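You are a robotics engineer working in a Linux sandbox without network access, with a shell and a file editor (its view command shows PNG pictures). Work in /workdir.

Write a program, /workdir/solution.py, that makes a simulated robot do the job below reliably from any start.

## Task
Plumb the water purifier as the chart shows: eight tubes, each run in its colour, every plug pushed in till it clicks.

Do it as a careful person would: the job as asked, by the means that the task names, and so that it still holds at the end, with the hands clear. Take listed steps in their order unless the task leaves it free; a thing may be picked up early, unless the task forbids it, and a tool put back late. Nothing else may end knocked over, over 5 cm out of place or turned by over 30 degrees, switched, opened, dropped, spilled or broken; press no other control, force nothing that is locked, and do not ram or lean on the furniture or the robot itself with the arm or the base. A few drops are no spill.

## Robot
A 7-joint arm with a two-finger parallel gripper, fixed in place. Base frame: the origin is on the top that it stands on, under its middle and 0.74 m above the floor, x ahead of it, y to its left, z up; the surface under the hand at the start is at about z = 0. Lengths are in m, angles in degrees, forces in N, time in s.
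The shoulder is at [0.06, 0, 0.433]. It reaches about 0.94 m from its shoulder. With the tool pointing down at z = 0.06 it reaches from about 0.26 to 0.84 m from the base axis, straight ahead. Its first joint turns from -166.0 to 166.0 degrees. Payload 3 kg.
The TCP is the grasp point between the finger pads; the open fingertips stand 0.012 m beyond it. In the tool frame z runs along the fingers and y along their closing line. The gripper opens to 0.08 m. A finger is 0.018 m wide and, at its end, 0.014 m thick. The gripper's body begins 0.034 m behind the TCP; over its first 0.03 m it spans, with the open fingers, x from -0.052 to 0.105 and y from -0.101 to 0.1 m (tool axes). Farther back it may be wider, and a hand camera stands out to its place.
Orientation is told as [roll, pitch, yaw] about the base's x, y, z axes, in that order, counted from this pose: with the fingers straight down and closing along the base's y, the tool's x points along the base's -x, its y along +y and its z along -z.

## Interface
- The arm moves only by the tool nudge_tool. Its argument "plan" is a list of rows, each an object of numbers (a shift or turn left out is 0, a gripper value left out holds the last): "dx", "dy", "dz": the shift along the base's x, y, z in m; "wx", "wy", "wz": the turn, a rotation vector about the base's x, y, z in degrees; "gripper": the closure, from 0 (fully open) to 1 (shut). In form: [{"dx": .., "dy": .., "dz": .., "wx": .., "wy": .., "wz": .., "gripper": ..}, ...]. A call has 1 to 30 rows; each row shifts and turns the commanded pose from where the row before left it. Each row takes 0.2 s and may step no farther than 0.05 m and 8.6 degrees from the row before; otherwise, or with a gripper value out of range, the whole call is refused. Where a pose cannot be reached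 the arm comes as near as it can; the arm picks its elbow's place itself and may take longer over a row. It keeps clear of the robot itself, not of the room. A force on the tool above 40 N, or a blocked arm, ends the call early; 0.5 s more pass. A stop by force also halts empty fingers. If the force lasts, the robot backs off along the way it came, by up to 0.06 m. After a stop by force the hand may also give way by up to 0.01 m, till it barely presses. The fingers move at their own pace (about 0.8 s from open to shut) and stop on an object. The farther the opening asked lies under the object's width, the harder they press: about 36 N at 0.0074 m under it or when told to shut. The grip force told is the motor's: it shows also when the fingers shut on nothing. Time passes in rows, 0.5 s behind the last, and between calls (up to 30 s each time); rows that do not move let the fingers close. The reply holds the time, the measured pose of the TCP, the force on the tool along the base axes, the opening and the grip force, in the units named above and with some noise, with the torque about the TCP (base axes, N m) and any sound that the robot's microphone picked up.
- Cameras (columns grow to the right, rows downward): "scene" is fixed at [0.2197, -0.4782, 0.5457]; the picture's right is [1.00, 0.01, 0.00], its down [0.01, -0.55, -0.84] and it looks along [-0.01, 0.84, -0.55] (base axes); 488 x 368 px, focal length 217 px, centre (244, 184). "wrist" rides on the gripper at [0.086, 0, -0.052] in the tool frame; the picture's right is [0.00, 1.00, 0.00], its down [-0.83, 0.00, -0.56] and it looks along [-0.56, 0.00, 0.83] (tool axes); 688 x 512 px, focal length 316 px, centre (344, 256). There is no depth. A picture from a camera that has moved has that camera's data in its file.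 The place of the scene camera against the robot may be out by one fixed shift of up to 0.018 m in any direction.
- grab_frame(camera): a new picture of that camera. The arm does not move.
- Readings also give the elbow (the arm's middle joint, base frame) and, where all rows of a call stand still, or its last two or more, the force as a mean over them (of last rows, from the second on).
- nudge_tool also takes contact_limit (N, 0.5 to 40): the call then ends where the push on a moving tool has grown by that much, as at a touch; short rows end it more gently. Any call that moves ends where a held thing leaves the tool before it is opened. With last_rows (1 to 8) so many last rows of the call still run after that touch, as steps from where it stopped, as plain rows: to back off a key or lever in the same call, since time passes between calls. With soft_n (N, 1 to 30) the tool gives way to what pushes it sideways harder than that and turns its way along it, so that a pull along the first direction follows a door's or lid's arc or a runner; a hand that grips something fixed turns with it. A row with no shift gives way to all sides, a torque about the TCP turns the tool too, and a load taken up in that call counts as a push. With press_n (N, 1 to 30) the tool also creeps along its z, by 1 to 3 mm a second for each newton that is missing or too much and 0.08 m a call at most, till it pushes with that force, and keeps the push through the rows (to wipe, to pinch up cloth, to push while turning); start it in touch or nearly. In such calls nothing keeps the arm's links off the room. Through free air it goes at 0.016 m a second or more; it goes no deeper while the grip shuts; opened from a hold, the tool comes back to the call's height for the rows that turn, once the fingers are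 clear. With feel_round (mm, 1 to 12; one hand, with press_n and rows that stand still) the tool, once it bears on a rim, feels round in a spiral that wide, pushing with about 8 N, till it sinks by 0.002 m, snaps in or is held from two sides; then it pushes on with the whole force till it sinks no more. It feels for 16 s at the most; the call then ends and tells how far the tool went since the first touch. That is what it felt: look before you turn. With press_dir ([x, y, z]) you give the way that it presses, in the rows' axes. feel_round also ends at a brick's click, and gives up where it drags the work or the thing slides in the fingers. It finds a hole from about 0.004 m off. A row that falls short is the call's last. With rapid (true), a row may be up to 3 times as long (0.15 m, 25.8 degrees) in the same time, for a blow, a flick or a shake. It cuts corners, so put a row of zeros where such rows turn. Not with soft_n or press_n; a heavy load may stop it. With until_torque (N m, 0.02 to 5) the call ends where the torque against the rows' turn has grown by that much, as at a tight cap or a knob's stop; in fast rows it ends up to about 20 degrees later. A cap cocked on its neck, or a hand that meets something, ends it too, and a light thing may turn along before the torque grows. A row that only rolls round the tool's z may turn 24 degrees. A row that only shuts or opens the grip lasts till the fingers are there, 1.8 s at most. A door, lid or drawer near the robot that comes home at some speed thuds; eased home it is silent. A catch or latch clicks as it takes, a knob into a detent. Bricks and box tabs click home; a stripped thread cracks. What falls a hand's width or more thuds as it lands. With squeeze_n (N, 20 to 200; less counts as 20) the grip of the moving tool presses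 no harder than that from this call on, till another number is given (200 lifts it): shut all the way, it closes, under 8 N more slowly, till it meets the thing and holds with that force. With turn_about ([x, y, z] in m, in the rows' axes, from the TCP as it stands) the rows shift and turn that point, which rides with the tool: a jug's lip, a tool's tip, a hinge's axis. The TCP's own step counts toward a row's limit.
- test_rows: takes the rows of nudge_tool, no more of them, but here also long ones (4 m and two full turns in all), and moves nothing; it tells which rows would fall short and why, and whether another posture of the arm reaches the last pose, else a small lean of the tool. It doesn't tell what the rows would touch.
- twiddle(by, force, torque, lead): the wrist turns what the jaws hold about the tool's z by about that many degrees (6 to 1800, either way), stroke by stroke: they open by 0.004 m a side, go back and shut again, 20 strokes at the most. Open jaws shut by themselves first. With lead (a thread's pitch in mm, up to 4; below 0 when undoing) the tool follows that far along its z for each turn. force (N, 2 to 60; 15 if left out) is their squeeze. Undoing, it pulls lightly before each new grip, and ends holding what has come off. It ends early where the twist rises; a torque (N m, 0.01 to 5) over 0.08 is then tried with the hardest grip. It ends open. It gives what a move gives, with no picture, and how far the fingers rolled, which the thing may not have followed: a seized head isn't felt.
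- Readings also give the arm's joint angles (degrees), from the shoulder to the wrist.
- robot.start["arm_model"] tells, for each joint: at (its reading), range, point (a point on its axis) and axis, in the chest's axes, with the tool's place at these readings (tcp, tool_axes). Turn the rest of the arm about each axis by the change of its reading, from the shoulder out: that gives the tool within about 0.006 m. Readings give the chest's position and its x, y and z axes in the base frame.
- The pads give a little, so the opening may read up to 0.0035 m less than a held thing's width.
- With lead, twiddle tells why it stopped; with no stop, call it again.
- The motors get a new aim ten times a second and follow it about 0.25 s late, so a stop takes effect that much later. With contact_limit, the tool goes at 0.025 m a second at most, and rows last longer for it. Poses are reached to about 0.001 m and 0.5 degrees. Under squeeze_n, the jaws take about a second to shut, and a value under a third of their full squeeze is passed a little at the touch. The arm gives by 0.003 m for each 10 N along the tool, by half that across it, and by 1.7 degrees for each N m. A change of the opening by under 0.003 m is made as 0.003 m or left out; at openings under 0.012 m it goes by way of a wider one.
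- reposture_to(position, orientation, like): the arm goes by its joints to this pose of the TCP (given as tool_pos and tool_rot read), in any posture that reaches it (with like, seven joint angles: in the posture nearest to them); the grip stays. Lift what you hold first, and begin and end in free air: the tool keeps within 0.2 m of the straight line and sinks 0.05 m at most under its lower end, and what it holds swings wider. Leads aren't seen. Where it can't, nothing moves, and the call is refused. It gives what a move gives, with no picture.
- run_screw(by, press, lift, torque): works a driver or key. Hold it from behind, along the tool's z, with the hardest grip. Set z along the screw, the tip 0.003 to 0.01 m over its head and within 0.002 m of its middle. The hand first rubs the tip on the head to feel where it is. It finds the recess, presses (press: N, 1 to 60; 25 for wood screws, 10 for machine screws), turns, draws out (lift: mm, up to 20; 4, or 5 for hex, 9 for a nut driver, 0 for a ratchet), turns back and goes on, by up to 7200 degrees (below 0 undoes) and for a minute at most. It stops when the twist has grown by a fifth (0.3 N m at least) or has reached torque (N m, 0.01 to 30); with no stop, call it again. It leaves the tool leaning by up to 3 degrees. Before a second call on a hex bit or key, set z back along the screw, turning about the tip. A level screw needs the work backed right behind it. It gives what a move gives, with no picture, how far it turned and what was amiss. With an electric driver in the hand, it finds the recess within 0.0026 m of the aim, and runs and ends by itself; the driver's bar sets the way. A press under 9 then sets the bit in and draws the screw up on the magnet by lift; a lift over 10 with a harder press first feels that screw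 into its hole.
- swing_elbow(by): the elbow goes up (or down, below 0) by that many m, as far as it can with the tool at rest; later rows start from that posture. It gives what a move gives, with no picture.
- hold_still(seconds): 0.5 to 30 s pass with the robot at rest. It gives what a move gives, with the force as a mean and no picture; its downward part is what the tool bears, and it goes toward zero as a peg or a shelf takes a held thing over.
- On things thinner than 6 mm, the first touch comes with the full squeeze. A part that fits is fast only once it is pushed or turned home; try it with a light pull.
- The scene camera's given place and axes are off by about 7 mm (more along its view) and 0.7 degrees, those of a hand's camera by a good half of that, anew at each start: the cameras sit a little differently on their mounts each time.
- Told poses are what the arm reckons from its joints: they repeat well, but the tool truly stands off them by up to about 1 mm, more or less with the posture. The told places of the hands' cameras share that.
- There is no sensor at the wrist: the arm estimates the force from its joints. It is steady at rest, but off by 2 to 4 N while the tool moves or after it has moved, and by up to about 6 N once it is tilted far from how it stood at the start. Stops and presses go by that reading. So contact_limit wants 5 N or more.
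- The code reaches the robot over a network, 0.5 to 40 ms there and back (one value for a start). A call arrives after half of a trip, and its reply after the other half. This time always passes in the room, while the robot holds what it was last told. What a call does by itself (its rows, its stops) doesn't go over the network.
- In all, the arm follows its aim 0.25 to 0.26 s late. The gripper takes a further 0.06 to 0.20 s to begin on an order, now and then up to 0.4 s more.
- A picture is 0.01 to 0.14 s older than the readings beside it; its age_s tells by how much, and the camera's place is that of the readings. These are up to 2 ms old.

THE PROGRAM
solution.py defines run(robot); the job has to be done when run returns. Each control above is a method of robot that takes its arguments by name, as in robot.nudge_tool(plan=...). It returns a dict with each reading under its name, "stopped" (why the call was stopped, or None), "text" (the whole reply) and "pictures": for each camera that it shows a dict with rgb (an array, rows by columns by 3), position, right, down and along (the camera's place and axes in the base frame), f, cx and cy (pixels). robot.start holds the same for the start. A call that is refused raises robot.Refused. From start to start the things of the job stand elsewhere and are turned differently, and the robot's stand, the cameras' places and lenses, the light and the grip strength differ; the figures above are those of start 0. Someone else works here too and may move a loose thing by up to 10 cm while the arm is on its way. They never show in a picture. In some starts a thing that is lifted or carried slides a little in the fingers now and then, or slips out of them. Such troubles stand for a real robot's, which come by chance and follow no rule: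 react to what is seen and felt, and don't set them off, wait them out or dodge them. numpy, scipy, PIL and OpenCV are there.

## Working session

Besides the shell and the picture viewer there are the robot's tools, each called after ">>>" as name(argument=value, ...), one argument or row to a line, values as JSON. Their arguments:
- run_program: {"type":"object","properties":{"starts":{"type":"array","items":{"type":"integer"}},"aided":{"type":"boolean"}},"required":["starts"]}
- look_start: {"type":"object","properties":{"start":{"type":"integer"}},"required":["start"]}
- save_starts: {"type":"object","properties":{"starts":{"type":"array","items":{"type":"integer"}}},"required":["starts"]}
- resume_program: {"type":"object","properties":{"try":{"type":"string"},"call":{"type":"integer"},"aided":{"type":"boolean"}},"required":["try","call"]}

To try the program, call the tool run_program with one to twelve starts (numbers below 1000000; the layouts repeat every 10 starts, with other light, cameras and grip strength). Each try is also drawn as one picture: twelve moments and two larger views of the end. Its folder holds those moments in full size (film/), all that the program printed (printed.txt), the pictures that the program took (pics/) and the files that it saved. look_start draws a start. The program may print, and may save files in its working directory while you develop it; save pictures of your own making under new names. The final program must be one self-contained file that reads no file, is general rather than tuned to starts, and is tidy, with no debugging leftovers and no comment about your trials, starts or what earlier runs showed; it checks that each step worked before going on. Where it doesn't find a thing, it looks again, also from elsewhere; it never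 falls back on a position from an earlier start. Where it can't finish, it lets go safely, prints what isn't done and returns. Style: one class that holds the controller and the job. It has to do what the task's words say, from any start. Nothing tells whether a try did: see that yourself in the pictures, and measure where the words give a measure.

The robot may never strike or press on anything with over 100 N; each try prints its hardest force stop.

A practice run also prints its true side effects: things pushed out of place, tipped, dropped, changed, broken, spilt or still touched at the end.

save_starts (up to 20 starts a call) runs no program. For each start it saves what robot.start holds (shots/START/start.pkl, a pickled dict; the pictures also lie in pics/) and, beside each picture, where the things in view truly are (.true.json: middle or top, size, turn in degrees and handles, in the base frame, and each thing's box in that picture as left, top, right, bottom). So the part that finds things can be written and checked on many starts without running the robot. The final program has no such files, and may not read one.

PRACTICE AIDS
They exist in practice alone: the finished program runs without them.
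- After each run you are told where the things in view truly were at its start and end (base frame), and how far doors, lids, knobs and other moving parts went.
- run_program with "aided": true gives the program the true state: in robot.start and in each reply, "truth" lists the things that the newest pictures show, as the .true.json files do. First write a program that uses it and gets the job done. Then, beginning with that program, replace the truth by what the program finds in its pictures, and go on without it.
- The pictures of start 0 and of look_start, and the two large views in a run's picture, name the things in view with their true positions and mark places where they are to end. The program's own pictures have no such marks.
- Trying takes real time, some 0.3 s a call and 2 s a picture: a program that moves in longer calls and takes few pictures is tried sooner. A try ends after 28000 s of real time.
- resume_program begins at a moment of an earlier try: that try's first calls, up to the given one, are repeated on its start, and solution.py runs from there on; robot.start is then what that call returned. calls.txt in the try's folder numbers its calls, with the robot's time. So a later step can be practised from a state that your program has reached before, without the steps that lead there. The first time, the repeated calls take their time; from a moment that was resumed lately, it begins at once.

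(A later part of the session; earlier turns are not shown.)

```bash
cd /workdir; cat src/b_see.py
```

```text
# ---------------------------------------------------------------- plugs and tubes

def ramp(value, start, end):
    return np.clip((value - start) / (end - start), 0, 1)


def classify(view, table_colour, hidden):
    """Add maps to the view that tell how much each pixel is table, white or a tube's colour."""
    rgb = cv2.GaussianBlur((view.rgb / table_colour * [0.82, 1, 0.84]).astype(np.float32), (0, 0), 0.6)
    level = rgb.mean(-1)
    redder, bluer = ((rgb[..., k] - rgb[..., 1]) / (level + 0.1) for k in (0, 2))
    maps = {"red": ramp(redder, 0.15, 0.55) * ramp(bluer, -0.45, -0.3),
            "yellow": ramp(bluer, -0.22, -0.5) * ramp(redder, -0.04, 0.08) * ramp(redder, 0.65, 0.5),
            "blue": ramp(bluer, 0.05, 0.35) * ramp(redder, 0.05, -0.05)}
    plain = np.clip(1 - sum(maps.values()), 0, 1)
    green = plain * ramp(redder, -0.04, -0.11) * ramp(bluer, -0.02, -0.09)
    light = level * (cv2.blur(green, (41, 41)) + 0.03) / (cv2.blur(level * green, (41, 41)) + 0.025)
    maps["black"] = (plain - green) * ramp(light, 1.1, 0.75) + 0.5 * green * ramp(light, 0.6, 0.4)
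    maps["white"] = (plain - green) * ramp(light, 0.9, 1.4)
    maps["table"] = green
    view.maps = {name: np.where(hidden, np.nan, image).astype(np.float32) for name, image in maps.items()}
    return view


def plug_pattern():
    """Sample points of a plug's looks: along, across and up in m, then the weights of white and colour."""
    rows = []

    def add(stations, radius, shares, white, colour):
        for station, share in product(stations, shares):
            rows.append((station, radius * share, radius * np.sqrt(max(0, 1 - share ** 2)), white, colour))

    add((13, 17, 20.5), 4, (-0.6, 0, 0.6), 1, 0)
    add((4.5, 0, -4.5, -9), 7.5, (-0.8, -0.4, 0, 0.4, 0.8), 1, 0)
    add((-12.5, -14.5), 7.5, (-0.7, -0.3, 0.3, 0.7), -1, 1.5)
    add((-18,), 7.5, (-0.7, -0.3, 0.3, 0.7), 2, -1)
    add((-24.5,), 6, (-0.6, 0, 0.6), -1, 1.5)
    add((-31, -36), 3.2, (0,), -1, 2)
    add((14, 19), 6.5, (-1, 1), -1.5, 0)
    add((3, -6, -18), 9.5, (-1, 1), -1, 0)
    add((28,), 2, (-1, 1), -1, 0)
    pattern = np.array(rows) * [0.001, 0.001, 0.001, 1, 1]
    pattern[:, 3:] /= np.maximum(pattern[:, 3:], 0).sum()
    return pattern


PATTERN = plug_pattern()


def direction(yaw, pitch):
    yaw, pitch = np.radians(yaw), np.radians(pitch)
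    return np.stack([np.cos(yaw) * np.cos(pitch), np.sin(yaw) * np.cos(pitch), np.sin(pitch)], -1)


def plug_likeness(views, colour, poses):
    """How well a plug fits the views at each pose (x, y, z, yaw, pitch): 1 at best."""
    centres, axes = poses[:, :3], direction(poses[:, 3], poses[:, 4])
    total, count = np.zeros(len(poses)), np.full(len(poses), 1e-6)
    for view in views:
        across = unit(np.cross(view.origin - centres, axes))
        frames = np.stack([axes, across, np.cross(axes, across)], 1)
        points = centres[:, None] + PATTERN[:, :3] @ frames
        fit = (sample(view, view.maps["white"], points) * PATTERN[:, 3]
               + sample(view, view.maps[colour], points) * PATTERN[:, 4])
        total += np.nansum(fit, 1)
        count += np.isfinite(fit) @ np.maximum(PATTERN[:, 3:], 0).sum(1)
    return total / np.maximum(count, 0.9)


def seeing(views, point):
    """The views in which a point shows."""
    return [view for view in views if np.isfinite(sample(view, view.maps["table"], point[None])[0])]


def new_plug(colour, pose, likeness, port=None):
    return SimpleNamespace(colour=colour, pose=pose, centre=pose[:3], axis=direction(*pose[3:]),
                           likeness=likeness, port=port, mate=None, course=None, certainty=0)


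def fit_plug(views, colour, pose, spread, random, rounds=7):
    """The plug that fits the views best near a pose, found by a shrinking random search."""
    for share in np.geomspace(1, 0.15, rounds):
        poses = pose + random.normal(size=(60, 5)) * spread * share
        poses[0] = pose
        lowest = 0.0072 + 0.012 * np.abs(np.sin(np.radians(poses[:, 4])))
        poses[:, 2] = np.maximum(poses[:, 2], lowest)
        likeness = plug_likeness(views, colour, poses)
        merit = likeness - 1.0 * (poses[:, 2] - 0.0072)
        pose = poses[np.argsort(-merit)[:6]].mean(0)
    return new_plug(colour, pose, plug_likeness(views, colour, pose[None])[0])


def plug_hints(view):
    """Rough poses of plugs in one view, each with its likeness and colour."""
    white = cv2.GaussianBlur(np.nan_to_num(view.maps["white"]), (0, 0), 3)
    white += 1e-4 * cv2.GaussianBlur(white, (0, 0), 3)
    rows, cols = np.nonzero((white == cv2.dilate(white, np.ones((7, 7)))) & (white > 0.5))
    spots = at_height(view, np.c_[cols, rows].astype(float), 0.0075)
    in_front = (spots[:, 0] < -0.004) | ((np.abs(spots[:, 1]) > 0.42) & (spots[:, 0] < 0.1))
    hints = []
    for spot in spots[in_front & (np.linalg.norm(spots[:, :2] - view.origin[:2], axis=1) < 0.4)]:
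        trials = grid(np.arange(0, 360, 15), [-0.003, 0.002, 0.006], [0])
        poses = np.c_[spot + direction(trials[:, 0], trials[:, 2]) * trials[:, 1:2], trials[:, ::2]]
        for colour in COLOURS:
            likeness = plug_likeness([view], colour, poses)
            hints.append((likeness.max(), colour, poses[likeness.argmax()], view))
        hints[-4:] = [max(hints[-4:], key=lambda hint: hint[0])]
    return [hint for hint in hints if hint[0] > 0.4]


def spine(plug):
    """Points along the axis of a plug's body."""
    return plug.centre + np.outer(np.linspace(-0.022, 0.006, 8), plug.axis)


def gap(points, others):
    return cdist(points, others).min()


def same_plug(views, plug, other):
    """Whether two finds overlap, in space or in most of the views."""
    apart = [gap(*(unit(spine(p) - view.origin) for p in (plug, other))) * np.linalg.norm(plug.centre - view.origin)
             for view in views]
    return gap(spine(plug), spine(other)) < 0.008 or np.mean(apart) < 0.006


def find_plugs(views, seated, random):
    """All loose plugs that the views show."""
    plugs = []
    hints = sorted((hint for view in views for hint in plug_hints(view)), key=lambda hint: -hint[0])
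    for _, colour, pose, view in hints:
        ray = unit(pose[:3] - view.origin)
        if any(np.linalg.norm(np.cross(plug.centre - view.origin, ray)) < 0.009 for plug in plugs + seated):
            continue
        watchers = seeing(views, pose[:3])
        trials = grid(np.arange(0, 0.055, 0.003), [-30, -15, 0, 15, 30], [0])
        poses = np.c_[pose[:3] + trials[:, :1] * ray / ray[2], np.full(len(trials), pose[3]), trials[:, 1]]
        pose = poses[(plug_likeness(watchers, colour, poses) - trials[:, 0] - 0.001 * np.abs(trials[:, 1])).argmax()]
        plug = fit_plug(watchers, colour, pose, [0.002, 0.002, 0.002, 7, 7], random)
        if plug.likeness > 0.5 and not any(same_plug(watchers, plug, other) for other in plugs + seated):
            plugs.append(plug)
    return plugs


def tube_misfit(views, colour, points):
    """How unlike the middle of a tube of this colour each point looks: 0 at best, about 2 on bare table."""
    total, count = np.full(len(points), 0.08), np.full(len(points), 0.1)
    for view in views:
        if ("trail", colour) not in view.maps:
            maps = view.maps
            likeness = 0.88 * maps[colour] + 0.25 * np.clip(1 - maps["table"] - maps[colour], 0, 1)
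            maps["trail", colour] = -np.log(0.12 + cv2.GaussianBlur(likeness, (0, 0), 2.5))
        misfit = sample(view, view.maps["trail", colour], points)
        total += np.nan_to_num(misfit)
        count += np.isfinite(misfit)
    return total / count


def trace(views, plug, steps):
    """Likely courses of a plug's tube over so many steps: their points and their costs."""
    bends = grid([-34, -27, -20, -14, -9, -4, 0, 4, 9, 14, 20, 27, 34], [-9, 0, 9], [0])[:, :2]
    paths = (plug.centre - COLLET * plug.axis)[None, None]
    angles = np.array([[plug.pose[3] + 180, -plug.pose[4]]])
    costs, last_bend = np.zeros(1), np.zeros((1, 2))
    views = [view for view in views if np.linalg.norm(view.origin[:2] - plug.centre[:2]) < 0.5]
    for step in range(steps):
        parent, bend = np.divmod(np.arange(len(costs) * len(bends)), len(bends))
        bend = bends[bend]
        heading = angles[parent] + bend
        points = paths[parent, -1] + TUBE_STEP * direction(*heading.T)
        points[:, 2] = np.maximum(points[:, 2], 0.003)
        heading[:, 1] = np.degrees(np.arcsin((points[:, 2] - paths[parent, -1, 2]) / (1.0001 * TUBE_STEP)))
        jerk = (bend - last_bend[parent]) ** 2 @ [0.002, 0.001] if step > 1 else 0
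        total = (costs[parent] + tube_misfit(views, plug.colour, points) + 2 * points[:, 2]
                 + bend ** 2 @ [0.0008, 0.0003] + jerk)
        order = np.argsort(total)[:2000]
        cells = np.c_[points[order] / [0.003, 0.003, 0.005], heading[order, 0] / 12].round().astype(np.int64)
        keep = order[np.sort(np.unique(cells @ [1 << 36, 1 << 24, 1 << 12, 1], return_index=True)[1])[:300]]
        paths = np.concatenate([paths[parent[keep]], points[keep, None]], 1)
        angles, costs, last_bend = heading[keep], total[keep], bend[keep]
    return paths, costs


def join(one, other):
    """The best way to join two half courses into one tube: its cost and its points."""
    (paths, costs), (other_paths, other_costs) = one, other
    ends, other_ends = paths[:, -1, None], other_paths[None, :, -1]
    ahead, other_ahead = unit(ends - paths[:, -2, None]), unit(other_ends - other_paths[None, :, -2])
    step, way = other_ends - ends, unit(ahead - other_ahead)
    along = (step * way).sum(-1)
    aside = (step ** 2).sum(-1) - along ** 2
    kink = np.degrees(np.arccos(np.clip(-(ahead * other_ahead).sum(-1), -1, 1)))
    total = (costs[:, None] + other_costs + (along / 0.005) ** 2 + aside / 0.003 ** 2
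             + (np.maximum(kink - 25, 0) / 10) ** 2)
    first, second = np.unravel_index(total.argmin(), total.shape)
    return total.min(), np.vstack([paths[first], other_paths[second, -2::-1]])


def matchings(ends):
    """Every way to pair the ends off; an end may also stay single."""
    if not ends:
        yield []
        return
    for mate in ends:
        for rest in matchings([end for end in ends[1:] if end != mate]):
            yield [(ends[0], mate)] + rest


def pair_up(views, plugs, count):
    """Sort plugs of one colour into at most count tubes.

    Each plug that belongs to a tube gets its mate (None if that is hidden), the tube's course
    and, as certainty, how much worse any pairing without that mate would fit the views.
    """
    halves = [trace(views, plug, TUBE_STEPS // 2) for plug in plugs]
    joins = {}
    for i, j in combinations(range(len(plugs)), 2):
        ports = {plugs[i].port, plugs[j].port}
        settled = any(plug.mate for plug in (plugs[i], plugs[j]))
        if plugs[i].mate is plugs[j] or (None in ports and not settled):
            joins[i, j] = join(halves[i], halves[j])
    options = []
    for matching in matchings(list(range(len(plugs)))):
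        pairs = [(i, j) for i, j in matching if i != j]
        singles = [plugs[i] for i, j in matching if i == j]
        if len(pairs) <= count and all(pair in joins for pair in pairs) and not any(p.mate for p in singles):
            shared = sum(np.maximum((cdist(joins[a][1], joins[b][1]).min(1) < 0.0045).sum() - 3, 0)
                         for a, b in combinations(pairs, 2))
            cost = sum(joins[pair][0] for pair in pairs) + shared + sum(28 * p.likeness for p in singles)
            options.append((cost, pairs))
    best, pairs = min(options)
    for i, j in pairs:
        certainty = min([cost for cost, others in options if (i, j) not in others], default=np.inf) - best
        for plug, mate, course in ((plugs[i], plugs[j], joins[i, j][1]), (plugs[j], plugs[i], joins[i, j][1][::-1])):
            plug.mate, plug.course, plug.certainty, plug.cost = mate, course, certainty, joins[i, j][0]
    singles = sorted((plug for plug in plugs if not plug.mate), key=lambda plug: -plug.likeness)
    for plug in singles[:count - len(pairs)]:
        paths, costs = trace(views, plug, TUBE_STEPS)
        plug.course = paths[costs.argmin()]
    return [plug for plug in plugs if plug.course is not None]


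# ---------------------------------------------------------------- the plug in the hand

def spokes_at(degrees):
    """Directions round the x axis, counted from straight up."""
    return np.outer(np.sin(np.radians(degrees)), Y) + np.outer(np.cos(np.radians(degrees)), Z)


def fit_edges(view, images, outline, values, prior, spread, reach):
    """Adjust values till each part of an outline lies on rising edges of its image.

    Also tells, for each part, the share of its points that do.
    """
    for width in (reach, reach / 2):
        offsets = np.linspace(-width, width, 25)
        parts = outline(values)
        rise = np.gradient(np.vstack([sample(view, image, points[:, None] + offsets[:, None] * rising[:, None])
                                      for image, (points, rising) in zip(images, parts)]), offsets, axis=1)
        points, rising = np.concatenate(parts, 1)
        peak, good = subsample_peak(rise)
        good &= np.nan_to_num(rise).max(1) > 150
        found = project(view, points + np.interp(peak, np.arange(25), offsets)[:, None] * rising)
        normals = unit(project(view, points + 0.001 * rising) - project(view, points))

        def misfit(trial):
            errors = ((project(view, np.concatenate(outline(trial), 1)[0]) - found) * normals).sum(1)
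            return np.r_[errors * good, np.repeat((trial - prior) / spread, 9) / 4]

        fit = least_squares(misfit, values, loss="soft_l1", f_scale=0.5, x_scale=spread)
        values = fit.x
    fits = good & (np.abs(fit.fun[:len(good)]) < 0.9)
    return values, [part.mean() for part in np.split(fits, np.cumsum([len(part[0]) for part in parts])[:-1])]


def paleness(view):
    """An image that is high on white and low on black and on every colour."""
    return np.sqrt(cv2.GaussianBlur(view.rgb.min(-1).astype(np.float32), (0, 0), 0.8)) / 5


def port_shift(view, port):
    """How far from its expected place a port is seen, going by its rim and those of its neighbours."""
    top, whole = spokes_at(np.linspace(-35, 35, 17)), spokes_at(np.arange(0, 360, 12))
    rims = [(port, top)] + [(k, whole) for k in (port - 1, port + 1) if 0 <= k < len(PORTS)]
    shift, shares = fit_edges(view, [paleness(view)] * 3,
                              lambda shift: [(port_place(k) + shift + RING * spokes, spokes) for k, spokes in rims],
                              np.zeros(3), np.zeros(3), np.full(3, 0.0015), 0.0025)
    return shift, shares


def held_outline(grip):
    """Edges of a held plug seen from behind, in the hand's axes: collet, band and shoulder."""
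    axes = turn(Z, grip[3]) @ turn(Y, -grip[4])
    parts = []
    for station, radius, end, count, sign in ((-COLLET, 0.00585, 110, 31, 1), (-0.016, 0.0075, 50, 9, -1),
                                              (-0.011, 0.0075, 50, 9, 1), (SHOULDER, 0.0075, 45, 21, -1)):
        spokes = spokes_at(np.linspace(-end, end, count)) @ axes.T
        parts.append((grip[:3] + station * axes[:, 0] + radius * spokes, sign * spokes))
    return parts


def find_grip(view, place, hand, expected):
    """The pose of the held plug in the hand's axes, and the shares of its edges that fit."""
    view = SimpleNamespace(**{**vars(view), "origin": (view.origin - place) @ hand, "axes": hand.T @ view.axes})
    pale, rgb = paleness(view), cv2.GaussianBlur(view.rgb.astype(np.float32), (0, 0), 0.6) / 80
    spokes = spokes_at(np.linspace(-110, 110, 23))
    start = expected[:3] - COLLET * direction(*expected[3:])
    centres = start + grid(np.arange(-9, 10, 3), [-0.8, -0.4, 0, 0.4, 0.8], np.arange(-9, 9, 0.3)) / 1000
    inner, outer = (np.stack([sample(view, rgb[..., k], centres[:, None] + radius * spokes, 0) for k in range(3)], -1)
                    for radius in (0.0052, 0.0068))
    colours = np.median(inner, 1, keepdims=True)
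    inner, outer = (np.minimum(np.linalg.norm(seen - colours, axis=-1), 0.5).mean(1) for seen in (inner, outer))
    best = (outer - 2 * inner - 5 * np.linalg.norm(centres - start, axis=1)).argmax()
    unlike = np.linalg.norm(rgb - colours[best], axis=-1)

    def contrast(grip):
        return sum(np.minimum(sample(view, pale, points + 0.0003 * rising, 0)
                              - sample(view, pale, points - 0.0003 * rising, 0), 0.25).mean()
                   for points, rising in held_outline(grip)[1:])

    grip = max((np.r_[centres[best] + COLLET * direction(0, pitch), 0, pitch] for pitch in np.arange(-12, 20, 0.5)),
               key=contrast)
    return fit_edges(view, [unlike, pale, pale, pale], held_outline, grip, np.r_[expected[0], 0, grip[2:]],
                     np.array([0.003, 0.0007, 0.004, 0.7, 5]), 0.0008)


# ---------------------------------------------------------------- room for the hand

def chain(plug):
    """Balls (x, y, z, radius) that fill a plug and its tube, and how far behind its middle each one lies."""
    stations = np.array([-0.018, -0.012, -0.002, 0.003, 0.008, 0.013, 0.018])
    balls = np.c_[plug.centre - np.outer(stations, plug.axis), np.where(stations < -0.01, 0.004, 0.0075)]
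    tube = np.vstack([plug.course, (plug.course[1:] + plug.course[:-1]) / 2])
    along = np.r_[np.arange(len(plug.course)), np.arange(len(plug.course) - 1) + 0.5]
    return np.vstack([balls, np.c_[tube, np.full(len(tube), 0.0032)]]), np.r_[stations, COLLET + TUBE_STEP * along]


def clutter(plugs, plug):
    """Balls that fill everything on the table but a plug and its tube."""
    return np.vstack([np.zeros((0, 4))] + [chain(other)[0][:7 if other is plug.mate else None]
                                           for other in plugs if other is not plug])


def curtains(balls, place):
    """The balls near a place and copies of them below, since a hand that comes down must pass them."""
    balls = balls[np.linalg.norm(balls[:, :2] - place[:2], axis=1) < 0.05]
    return np.vstack([balls[balls[:, 2] > drop] - [0, 0, drop, 0] for drop in np.arange(0, 0.08, 0.006)])


def ball_gap(balls, place, tool, low, high):
    """The least gap between balls and a box that is given in the tool frame."""
    return np.min(box_distance((balls[:, :3] - place) @ tool, low, high) - balls[:, 3], initial=0.02)


def finger_gap(balls, place, tool, opening):
    """The least gap between balls and the fingers, with the space between the fingers."""
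    return min(ball_gap(balls, place, tool, [-0.009, -half, -0.05], [0.009, half, end])
               for half, end in ((opening / 2 + 0.014, 0.012), (opening / 2 + 0.018, -0.002)))


def camera_gap(balls, place, tool):
    """The least gap between the camera and balls, which give way until they lie on something."""
    low = np.c_[balls[:, :2], np.minimum(balls[:, 2], balls[:, 3] + 0.005), balls[:, 3]]
    return ball_gap(low, place, tool, [0.076, -0.014, -0.06], [0.092, 0.014, -0.035])


def cramped(space):
    """Cost of a gap: none from 6 mm on, 1 at a touch."""
    return np.maximum(0, 1 - space / 0.006) ** 2


def hidden_mate(plug):
    """A stand-in for a plug that does not show, at the far end of its mate's tube."""
    axis = unit(plug.course[-1] - plug.course[-3])
    mate = new_plug(plug.colour, np.r_[plug.course[-1] + COLLET * axis, bearing(axis), 0], 0)
    mate.mate, mate.course = plug, plug.course[::-1]
    return mate
```

```bash
cd /workdir; cat src/c_arm.py
```

```text
class Plumber:
    """Holds the robot's controls and does the job."""

    def __init__(self, robot):
        self.robot = robot
        self.last = robot.start
        self.origin, self.axes = np.zeros(3), np.eye(3)
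        self.mount = np.zeros(6)
        self.side = 1
        self.random = np.random.default_rng(0)
        model = robot.start["arm_model"]
        chest, chest_axes = np.array(robot.start["chest position"]), np.array(robot.start["chest axes"])
        self.arm = SimpleNamespace(
            at=np.array(model["at"]), limits=np.array(model["range"]).T,
            points=np.array(model["point"]) @ chest_axes + chest,
            axes=unit(np.array(model["axis"]) @ chest_axes),
            tcp=np.array(model["tcp"]) @ chest_axes + chest,
            tool=(np.array(model["tool_axes"]) @ chest_axes).T)
        self.plugged = set()
        self.setbacks = []
        self.table_colour = None

    # ------------------------------------------------------------ readings

    @property
    def place(self):
        return (np.array(self.last["tool_pos"]) - self.origin) @ self.axes

    @property
    def tool(self):
        return self.axes.T @ Rotation.from_euler("xyz", self.last["tool_rot"], degrees=True).as_matrix() @ DOWN

    @property
    def hand(self):
        """Axes that ride with the tool and are level when it has its usual tilt."""
        return self.tool @ aim(0, TILT).T

    @property
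    def joints(self):
        return np.array(self.last["joint angles"], float)

    @property
    def force(self):
        return np.array(self.last["force"]) @ self.axes

    # ------------------------------------------------------------ kinematics

    def forward(self, joints):
        """Tool place and axes, and each joint's point and axis, for rows of angles (base frame)."""
        arm, count = self.arm, len(joints)
        angles = np.radians(joints - arm.at)[..., None, None]
        spin, shift = np.tile(np.eye(3), (count, 1, 1)), np.zeros((count, 3))
        points, axes = np.zeros((2, count, 7, 3))
        for i in range(7):
            points[:, i], axes[:, i] = spin @ arm.points[i] + shift, spin @ arm.axes[i]
            cross = np.cross(np.eye(3), arm.axes[i])
            spin = spin @ (np.eye(3) + np.sin(angles[:, i]) * cross + (1 - np.cos(angles[:, i])) * (cross @ cross))
            shift = points[:, i] - spin @ arm.points[i]
        return spin @ arm.tcp + shift, spin @ arm.tool, points, axes

    def solve(self, place, tools, seeds, rounds):
        """Postures that reach a pose from the seeds, how awkward each is, and the way its elbow can swing."""
        place, tools = self.origin + self.axes @ place, self.axes @ tools
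        joints = np.array(seeds)
        for _ in range(rounds):
            tcp, held, points, axes = self.forward(joints)
            error = np.c_[place - tcp, 0.15 * np.cross(held, tools, axis=-2).sum(-1)]
            jacobian = np.concatenate([np.cross(axes, tcp[:, None] - points), 0.3 * axes], 2)
            normal = jacobian.transpose(0, 2, 1) @ jacobian + 1e-4 * np.eye(6)
            step = np.degrees(jacobian @ np.linalg.solve(normal, error[..., None]))[..., 0]
            step *= np.minimum(1, 20 / np.maximum(np.abs(step).max(1, keepdims=True), 1e-9))
            joints = np.clip(joints + step, *self.arm.limits)
        missed = np.linalg.norm(error, axis=1) > 0.001
        return joints, np.where(missed, np.inf, self.awkwardness(joints, points)), np.linalg.svd(jacobian)[0][..., -1]

    def awkwardness(self, joints, points):
        """Low with the joints off their limits and the elbow out to one side, clear of the pole."""
        low, high = self.arm.limits
        margin = np.minimum(joints - low, high - joints)
        shoulder, elbow, wrist = points[:, 1], points[:, 3], points[:, 4]
        line = unit(wrist - shoulder)
        left = unit(np.cross(Z, line))
        swivel = np.degrees(np.arctan2(((elbow - shoulder) * left).sum(1),
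                                       ((elbow - shoulder) * np.cross(line, left)).sum(1)))
        pole = np.min([np.linalg.norm(p[:, :2] - POLE, axis=1)
                       for p in (elbow, points[:, 2], (elbow + shoulder) / 2)], 0)
        return ((3 * np.maximum(0, 1 - margin / 20) ** 3 + 8 * np.maximum(0, 1 - margin / 6) ** 2).sum(1)
                + 2 * np.maximum(0, 1 - joints[:, 1] / 20) ** 2 + 2 * np.maximum(0, 1 - joints[:, 5] / 10) ** 2
                + 4 * np.maximum(0, (60 - joints[:, 3]) / 30) ** 2 + np.maximum(0, (joints[:, 3] - 158) / 7) ** 2
                + 4 * np.maximum(0, (0.18 - pole) / 0.07) ** 3
                + 0.8 * ((swivel - 50 * self.side) / 45) ** 2)

    def extend(self, steps, place, tools, moves, line):
        """Add the steps that the moves (step before, lean, swing) lead to, keeping the cheapest of like ones."""
        parents, leans, _ = zip(*moves)
        seeds = [parent.joints + swing * parent.swing for parent, _, swing in moves]
        joints, awkward, swings = self.solve(place, tools[list(leans)], seeds, 6)
        change = joints - [parent.joints for parent in parents]
        costs = 0.3 * awkward + 0.08 * np.array(leans) + 0.0002 * (change ** 2).sum(1) + [step.cost for step in parents]
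        added = {}
        for k in np.argsort(costs):
            key = (leans[k], *np.round(joints[k, [0, 4, 6]] / 14))
            possible = awkward[k] < max(9, parents[k].awkward + 1) and np.abs(change[k]).max() < 45
            if possible and (key not in steps or costs[k] < steps[key].cost):
                steps[key] = added[key] = SimpleNamespace(
                    place=place, tool=tools[leans[k]], joints=joints[k], swing=swings[k], lean=leans[k],
                    cost=costs[k], awkward=awkward[k], parent=parents[k], line=line)
        return added.values()

    def steps_to(self, place, tools, before, swings, line):
        """The ways to reach a place from the steps before, with any of the tools and so many elbow swings."""
        steps = {}
        moves = [(step, lean, 0) for step in before for lean in range(len(tools)) if abs(lean - step.lean) <= 1]
        for _ in range(swings + 1):
            if moves:
                added = self.extend(steps, place, np.array(tools), moves, line)
                moves = [(step, step.lean, swing) for step in added for swing in (-20, 20)]
        return sorted(steps.values(), key=lambda step: step.cost + step.awkward)[:100]

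    # ------------------------------------------------------------ moving

    def clearance(self, points):
        """How far each point is from the purifier, its chart, its plugs and the robot's stand."""
        x, y, z = np.moveaxis(points, -1, 0)
        gaps = [box_distance(points, [0, -0.39, -1], [1, 0.39, 0.175]),
                box_distance(points, [-0.008, -0.42, -1], [1, 0.42, 0.005]),
                np.maximum(0.9 * (0.045 + 0.43 * np.maximum(z - 0.13, 0) - x), z - 0.47),
                box_distance(points @ self.axes.T + self.origin, *STAND)]
        for _, port_y, port_z in map(port_place, self.plugged):
            gaps.append(np.sqrt(np.minimum(x + 0.026, 0) ** 2 + (y - port_y) ** 2 + (z - port_z) ** 2) - 0.0075)
        return np.min(gaps, 0)

    def hand_clearance(self, place, tool, opening):
        return self.clearance(place + np.vstack([finger_points(opening), body_points()]) @ tool.T).min()

    def nudge(self, shift=(0, 0, 0), spin=(0, 0, 0), opening=None, step=0.04, rest=0, **options):
        """Shift and turn the tool in a straight line, in rows no longer than step."""
        count = int(max(1, np.ceil(np.linalg.norm(shift) / step), np.ceil(np.linalg.norm(spin) / 8)))
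        values = np.r_[self.axes @ shift, self.axes @ spin] / count
        row = dict(zip(("dx", "dy", "dz", "wx", "wy", "wz"), values.tolist()))
        if opening is not None:
            row["gripper"] = max(0.0, 1 - opening / OPEN)
        rows = [row] * count + [{"dx": 0.0}] * rest
        for first in range(0, len(rows), 30):
            self.last = self.robot.nudge_tool(plan=rows[first:first + 30], **options)
            if self.last["stopped"]:
                break
        return self.last["stopped"]

    def slide_to(self, place, tool=None, **options):
        spin = np.zeros(3) if tool is None else rotation_between(self.tool, tool)
        return self.nudge(place - self.place, spin, **options)

    def settle(self, place, tool, within=0.0004):
        """Bring the tool to a nearby pose as exactly as the arm's friction lets it."""
        self.slide_to(place, tool, step=0.01)
        for _ in range(4):
            if np.abs(place - self.place).max() > within:
                self.nudge(0.7 * (place - self.place))

    def set_fingers(self, opening):
        self.nudge(opening=opening)

    def route(self, poses, start=None, plain=0):
        """The least awkward steps along straight lines through the poses, or None if they are out of reach.

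        In free air the elbow may swing and the hand may lean back, but not on the last `plain` lines.
        """
        if not start:
            awkward = self.awkwardness(self.joints[None], self.forward(self.joints[None])[2])[0]
            start = SimpleNamespace(place=self.place, tool=self.tool, joints=self.joints, swing=0, lean=0, cost=0,
                                    awkward=awkward)
        ends, place, tool, swings = [start], start.place, start.tool, 10
        for line, (goal, goal_tool) in enumerate(poses, 1):
            spin = rotation_between(tool, goal_tool)
            count = int(max(1, np.ceil(np.linalg.norm(goal - place) / 0.06), np.ceil(np.linalg.norm(spin) / 12)))
            for k in range(1, count + 1):
                here, tools = place + (goal - place) * k / count, [turn(spin, k / count) @ tool]
                room = self.hand_clearance(here, tools[0], OPEN / 2)
                if room < 0.003 and line <= len(poses) - plain:
                    return None
                free = line <= len(poses) - plain and here[2] > 0.04 and room > 0.012
                for back in (12, 24, 36, 48) if free and (line, k) != (len(poses) - plain, count) else ():
                    if self.hand_clearance(here, tools[0] @ turn(Y, back), OPEN / 2) < 0.012:
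                        break
                    tools.append(tools[0] @ turn(Y, back))
                ends = self.steps_to(here, tools, ends, swings * free, line)
                swings = 2 if free else swings
                if not ends:
                    return None
            place, tool = goal, goal_tool
        steps = [min(ends, key=lambda step: step.cost + 2 * step.awkward)]
        while steps[0].parent is not start:
            steps.insert(0, steps[0].parent)
        return steps

    def strays(self, joints):
        """How far the hand leaves its straight way when the joints run evenly to a posture."""
        places, tools, _, _ = self.forward(np.linspace(self.joints, joints, 5))
        marks = places[:, None] + np.array([[0, 0, 0], [0, 0.1, -0.03], [0, -0.1, -0.03]]) @ tools.transpose(0, 2, 1)
        return np.linalg.norm(marks - np.linspace(marks[0], marks[-1], 5), axis=-1).max()

    def follow(self, steps):
        """Go along a route in as few joint moves as keep close to it."""
        while steps:
            count = sum(step.line == steps[0].line for step in steps)
            while count > 1 and self.strays(steps[count - 1].joints) > 0.018:
                count -= 1
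            while not self.reposture(steps[count - 1]):
                if count == 1:
                    self.slide_to(steps[0].place, steps[0].tool)
                    break
                count //= 2
            if self.last["stopped"]:
                raise Trouble(f"a move was stopped ({self.last['stopped']})")
            if np.linalg.norm(self.place - steps[count - 1].place) > 0.015:
                raise Trouble("a move fell short")
            steps = steps[count:]

    def carry(self, steps):
        """Go along a route slowly with something in the hand, stopping if it catches."""
        for step in steps:
            if step.place is step.parent.place:
                self.reposture(step)
            else:
                self.slide_to(step.place, step.tool, contact_limit=12)
            if self.last["grip_width"] < 0.002:
                raise Trouble("it slipped out of the fingers")
            if self.last["stopped"]:
                raise Trouble(f"carrying was stopped ({self.last['stopped']})")

    def reposture(self, step):
        angles = Rotation.from_matrix(self.axes @ step.tool @ DOWN).as_euler("xyz", degrees=True)
        try:
            self.last = self.robot.reposture_to(position=(self.origin + self.axes @ step.place).tolist(),
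                                                orientation=angles.tolist(), like=step.joints.tolist())
        except self.robot.Refused:
            return False
        return True

    def way_to(self, place, tool, then=()):
        """A route that keeps above the tubes and off the purifier, comes down on a pose and goes plainly on."""
        def above(point, held):
            point = np.array([point[0], point[1], max(point[2], 0.12)])
            while self.hand_clearance(point, held, OPEN) < 0.025 and point[0] > -0.16:
                point[0] -= 0.01
            return point

        poses = [(above(self.place, self.tool), self.tool), (above(place, tool), tool)]
        poses = [pose for pose, end in zip(poses, (self.place, place)) if np.linalg.norm(pose[0] - end) > 0.005]
        poses.append((place, tool))
        steps = self.route(poses + list(then), plain=len(then))
        return ([step for step in steps if step.line <= len(poses)], steps[-1]) if steps else (None, None)

    def travel(self, place, tool):
        """Go to a pose; False, with nothing moved, if there is no way there."""
        way, _ = self.way_to(place, tool)
        self.follow(way)
        return bool(way)

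    # ------------------------------------------------------------ finding the purifier

    def view_of(self, picture):
        view = SimpleNamespace(
            rgb=picture["rgb"], grey=cv2.cvtColor(picture["rgb"], cv2.COLOR_RGB2GRAY).astype(np.float32),
            focal=picture["f"], centre=np.array([picture["cx"], picture["cy"]]) - 0.5,
            told_origin=np.array(picture["position"], float),
            told_axes=Rotation.from_matrix(np.c_[picture["right"], picture["down"], picture["along"]]).as_matrix())
        return self.placed(view)

    def placed(self, view):
        """The view with its camera where the calibration says that it truly is."""
        view.origin = (view.told_origin + view.told_axes @ self.mount[3:] - self.origin) @ self.axes
        view.axes = self.axes.T @ view.told_axes @ Rotation.from_rotvec(self.mount[:3]).as_matrix()
        return view

    def look(self):
        return self.view_of(self.robot.grab_frame(camera="wrist")["pictures"]["wrist"])

    def spot_purifier(self):
        """Set the frame on some port of the row, looking round from close to the base until the row is seen."""
        self.origin, self.axes = np.zeros(3), np.eye(3)
        best = find_row(self.look())
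        side = np.copysign(1, -best[2] if best[0] > 0.1 and abs(best[2]) > 20 else self.place[1])
        for azimuth, yaw in side * np.array([(20, -35), (45, -10), (-20, 35), (-45, 10), (0, 0), (70, 30), (-70, -30)]):
            if best[0] > 0.8:
                break
            self.slide_to(turn(Z, bearing(self.place)) @ [0.37, 0, max(self.place[2], 0.3)])
            while abs(azimuth - bearing(self.place)) > 35:
                heading = bearing(self.place) + np.copysign(30, azimuth - bearing(self.place))
                if self.slide_to(turn(Z, heading) @ [0.37, 0, 0.3], aim(0, 0)):
                    raise Trouble("the hand was stopped while looking round")
            self.slide_to(turn(Z, azimuth) @ [0.37, 0, 0.3], aim(yaw, 0))
            best = max(best, find_row(self.look()), key=lambda row: row[0])
            self.note('search', azimuth, yaw, best)
        if best[0] < 0.3:
            raise Trouble("the purifier was not found")
        self.origin, self.axes = best[1] * [1, 1, 0], turn(Z, best[2])
        self.side = -1 if best[2] > 20 else 1

    def unfold(self):
        """Reach out in free air and swing the elbow to its working side."""
        ahead, aside, _ = self.origin @ self.axes
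        lateral = self.side * np.sqrt(max(0, 0.6 ** 2 - (ahead - 0.14) ** 2))
        place = np.array([-0.14, lateral - aside, 0.28])
        self.slide_to(np.r_[min(self.place[0], -0.07), self.place[1], max(self.place[2], 0.2)], aim(0, -5))
        self.slide_to(place, aim(0, -5))
        self.follow(self.route([(place, aim(0, -10))]))

    def study(self, index, sightings, yaw, tilt, distance, roll=0):
        """Look at a port, add the ports that show to the sightings and refit; False if the view is out of reach."""
        for back, farther in product((0, 8, 16), (0, 0.03)):
            tool = turn(X, roll) @ aim(yaw, tilt - back)
            place = port_place(index) - tool @ (CAMERA + (distance + farther) * SIGHT)
            if self.hand_clearance(place, tool, OPEN) > 0.02 and self.travel(place, tool):
                view, reach = self.look(), 0.006 if len(sightings) > 25 else 0.012
                for near in index + np.arange(-7, 8):
                    centre = find_ring(view, port_place(near), reach)
                    if centre is not None:
                        sightings.append((view, near, project(view, centre)))
                self.adjust(sightings)
                self.note('study', index, round(yaw), tilt, back, np.array([k for v, k, _ in sightings if v is view]))
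                return True
        return False

    def calibrate(self):
        """Find all sixteen ports, and from them the purifier's frame and the camera's true mount."""
        sightings = []
        for index, yaw in ((7.5, 0), (5.5, 15), (9.5, -15), (3.5, 0), (11.5, 0)):
            if len(sightings) < 3:
                self.study(index, sightings, yaw, 0, 0.25)
        for attempt in range(12):
            seen = sorted(index for _, index, _ in sightings)
            if len(seen) < 3 or seen[-1] - seen[0] >= len(PORTS) - 1:
                break
            end, outward = (seen[0], 1) if attempt % 2 else (seen[-1], -1)
            yaw, distance = self.random.uniform([0, 0.21], [20, 0.26])
            any(self.study(end + outward * inward, sightings, outward * (yaw + 5 * inward), 5, distance)
                for inward in range(5))
        seen = sorted(index for _, index, _ in sightings)
        if not seen or seen[-1] - seen[0] != len(PORTS) - 1:
            raise Trouble("the row of ports was not seen from end to end")
        middle = min(seen[0] + np.arange(3, 13),
                     key=lambda index: abs(np.linalg.norm(self.origin + self.axes @ port_place(index)) - 0.62))
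        for pose in ((0, -25, 0.28), (35, 5, 0.22), (-35, 5, 0.22), (0, 25, 0.2, 15), (0, 25, 0.2, -15)):
            self.study(middle, sightings, *pose)
        self.origin = self.origin - self.axes @ (seen[0] * PITCH * Y)

    def adjust(self, sightings):
        """Fit the frame and the camera's mount to all sightings of ports so far."""
        origin, axes = self.origin, self.axes
        spread = np.r_[[0.007] * 3, [0.004] * 3, 0.0003]
        views = {id(view): view for view, _, _ in sightings}.values()

        def misfit(values):
            self.mount, self.origin = values[:6], origin + values[6:9]
            self.axes = turn(Z, np.degrees(values[9])) @ axes
            for view in views:
                self.placed(view)
            errors = [project(view, port_place(index)) - pixel for view, index, pixel in sightings]
            return np.r_[np.ravel(errors), 0.5 * np.r_[self.mount, self.origin[2]] / spread]

        fit = least_squares(misfit, np.r_[self.mount, np.zeros(4)], loss="soft_l1", f_scale=0.5, x_scale=0.001)
        misfit(fit.x)
```

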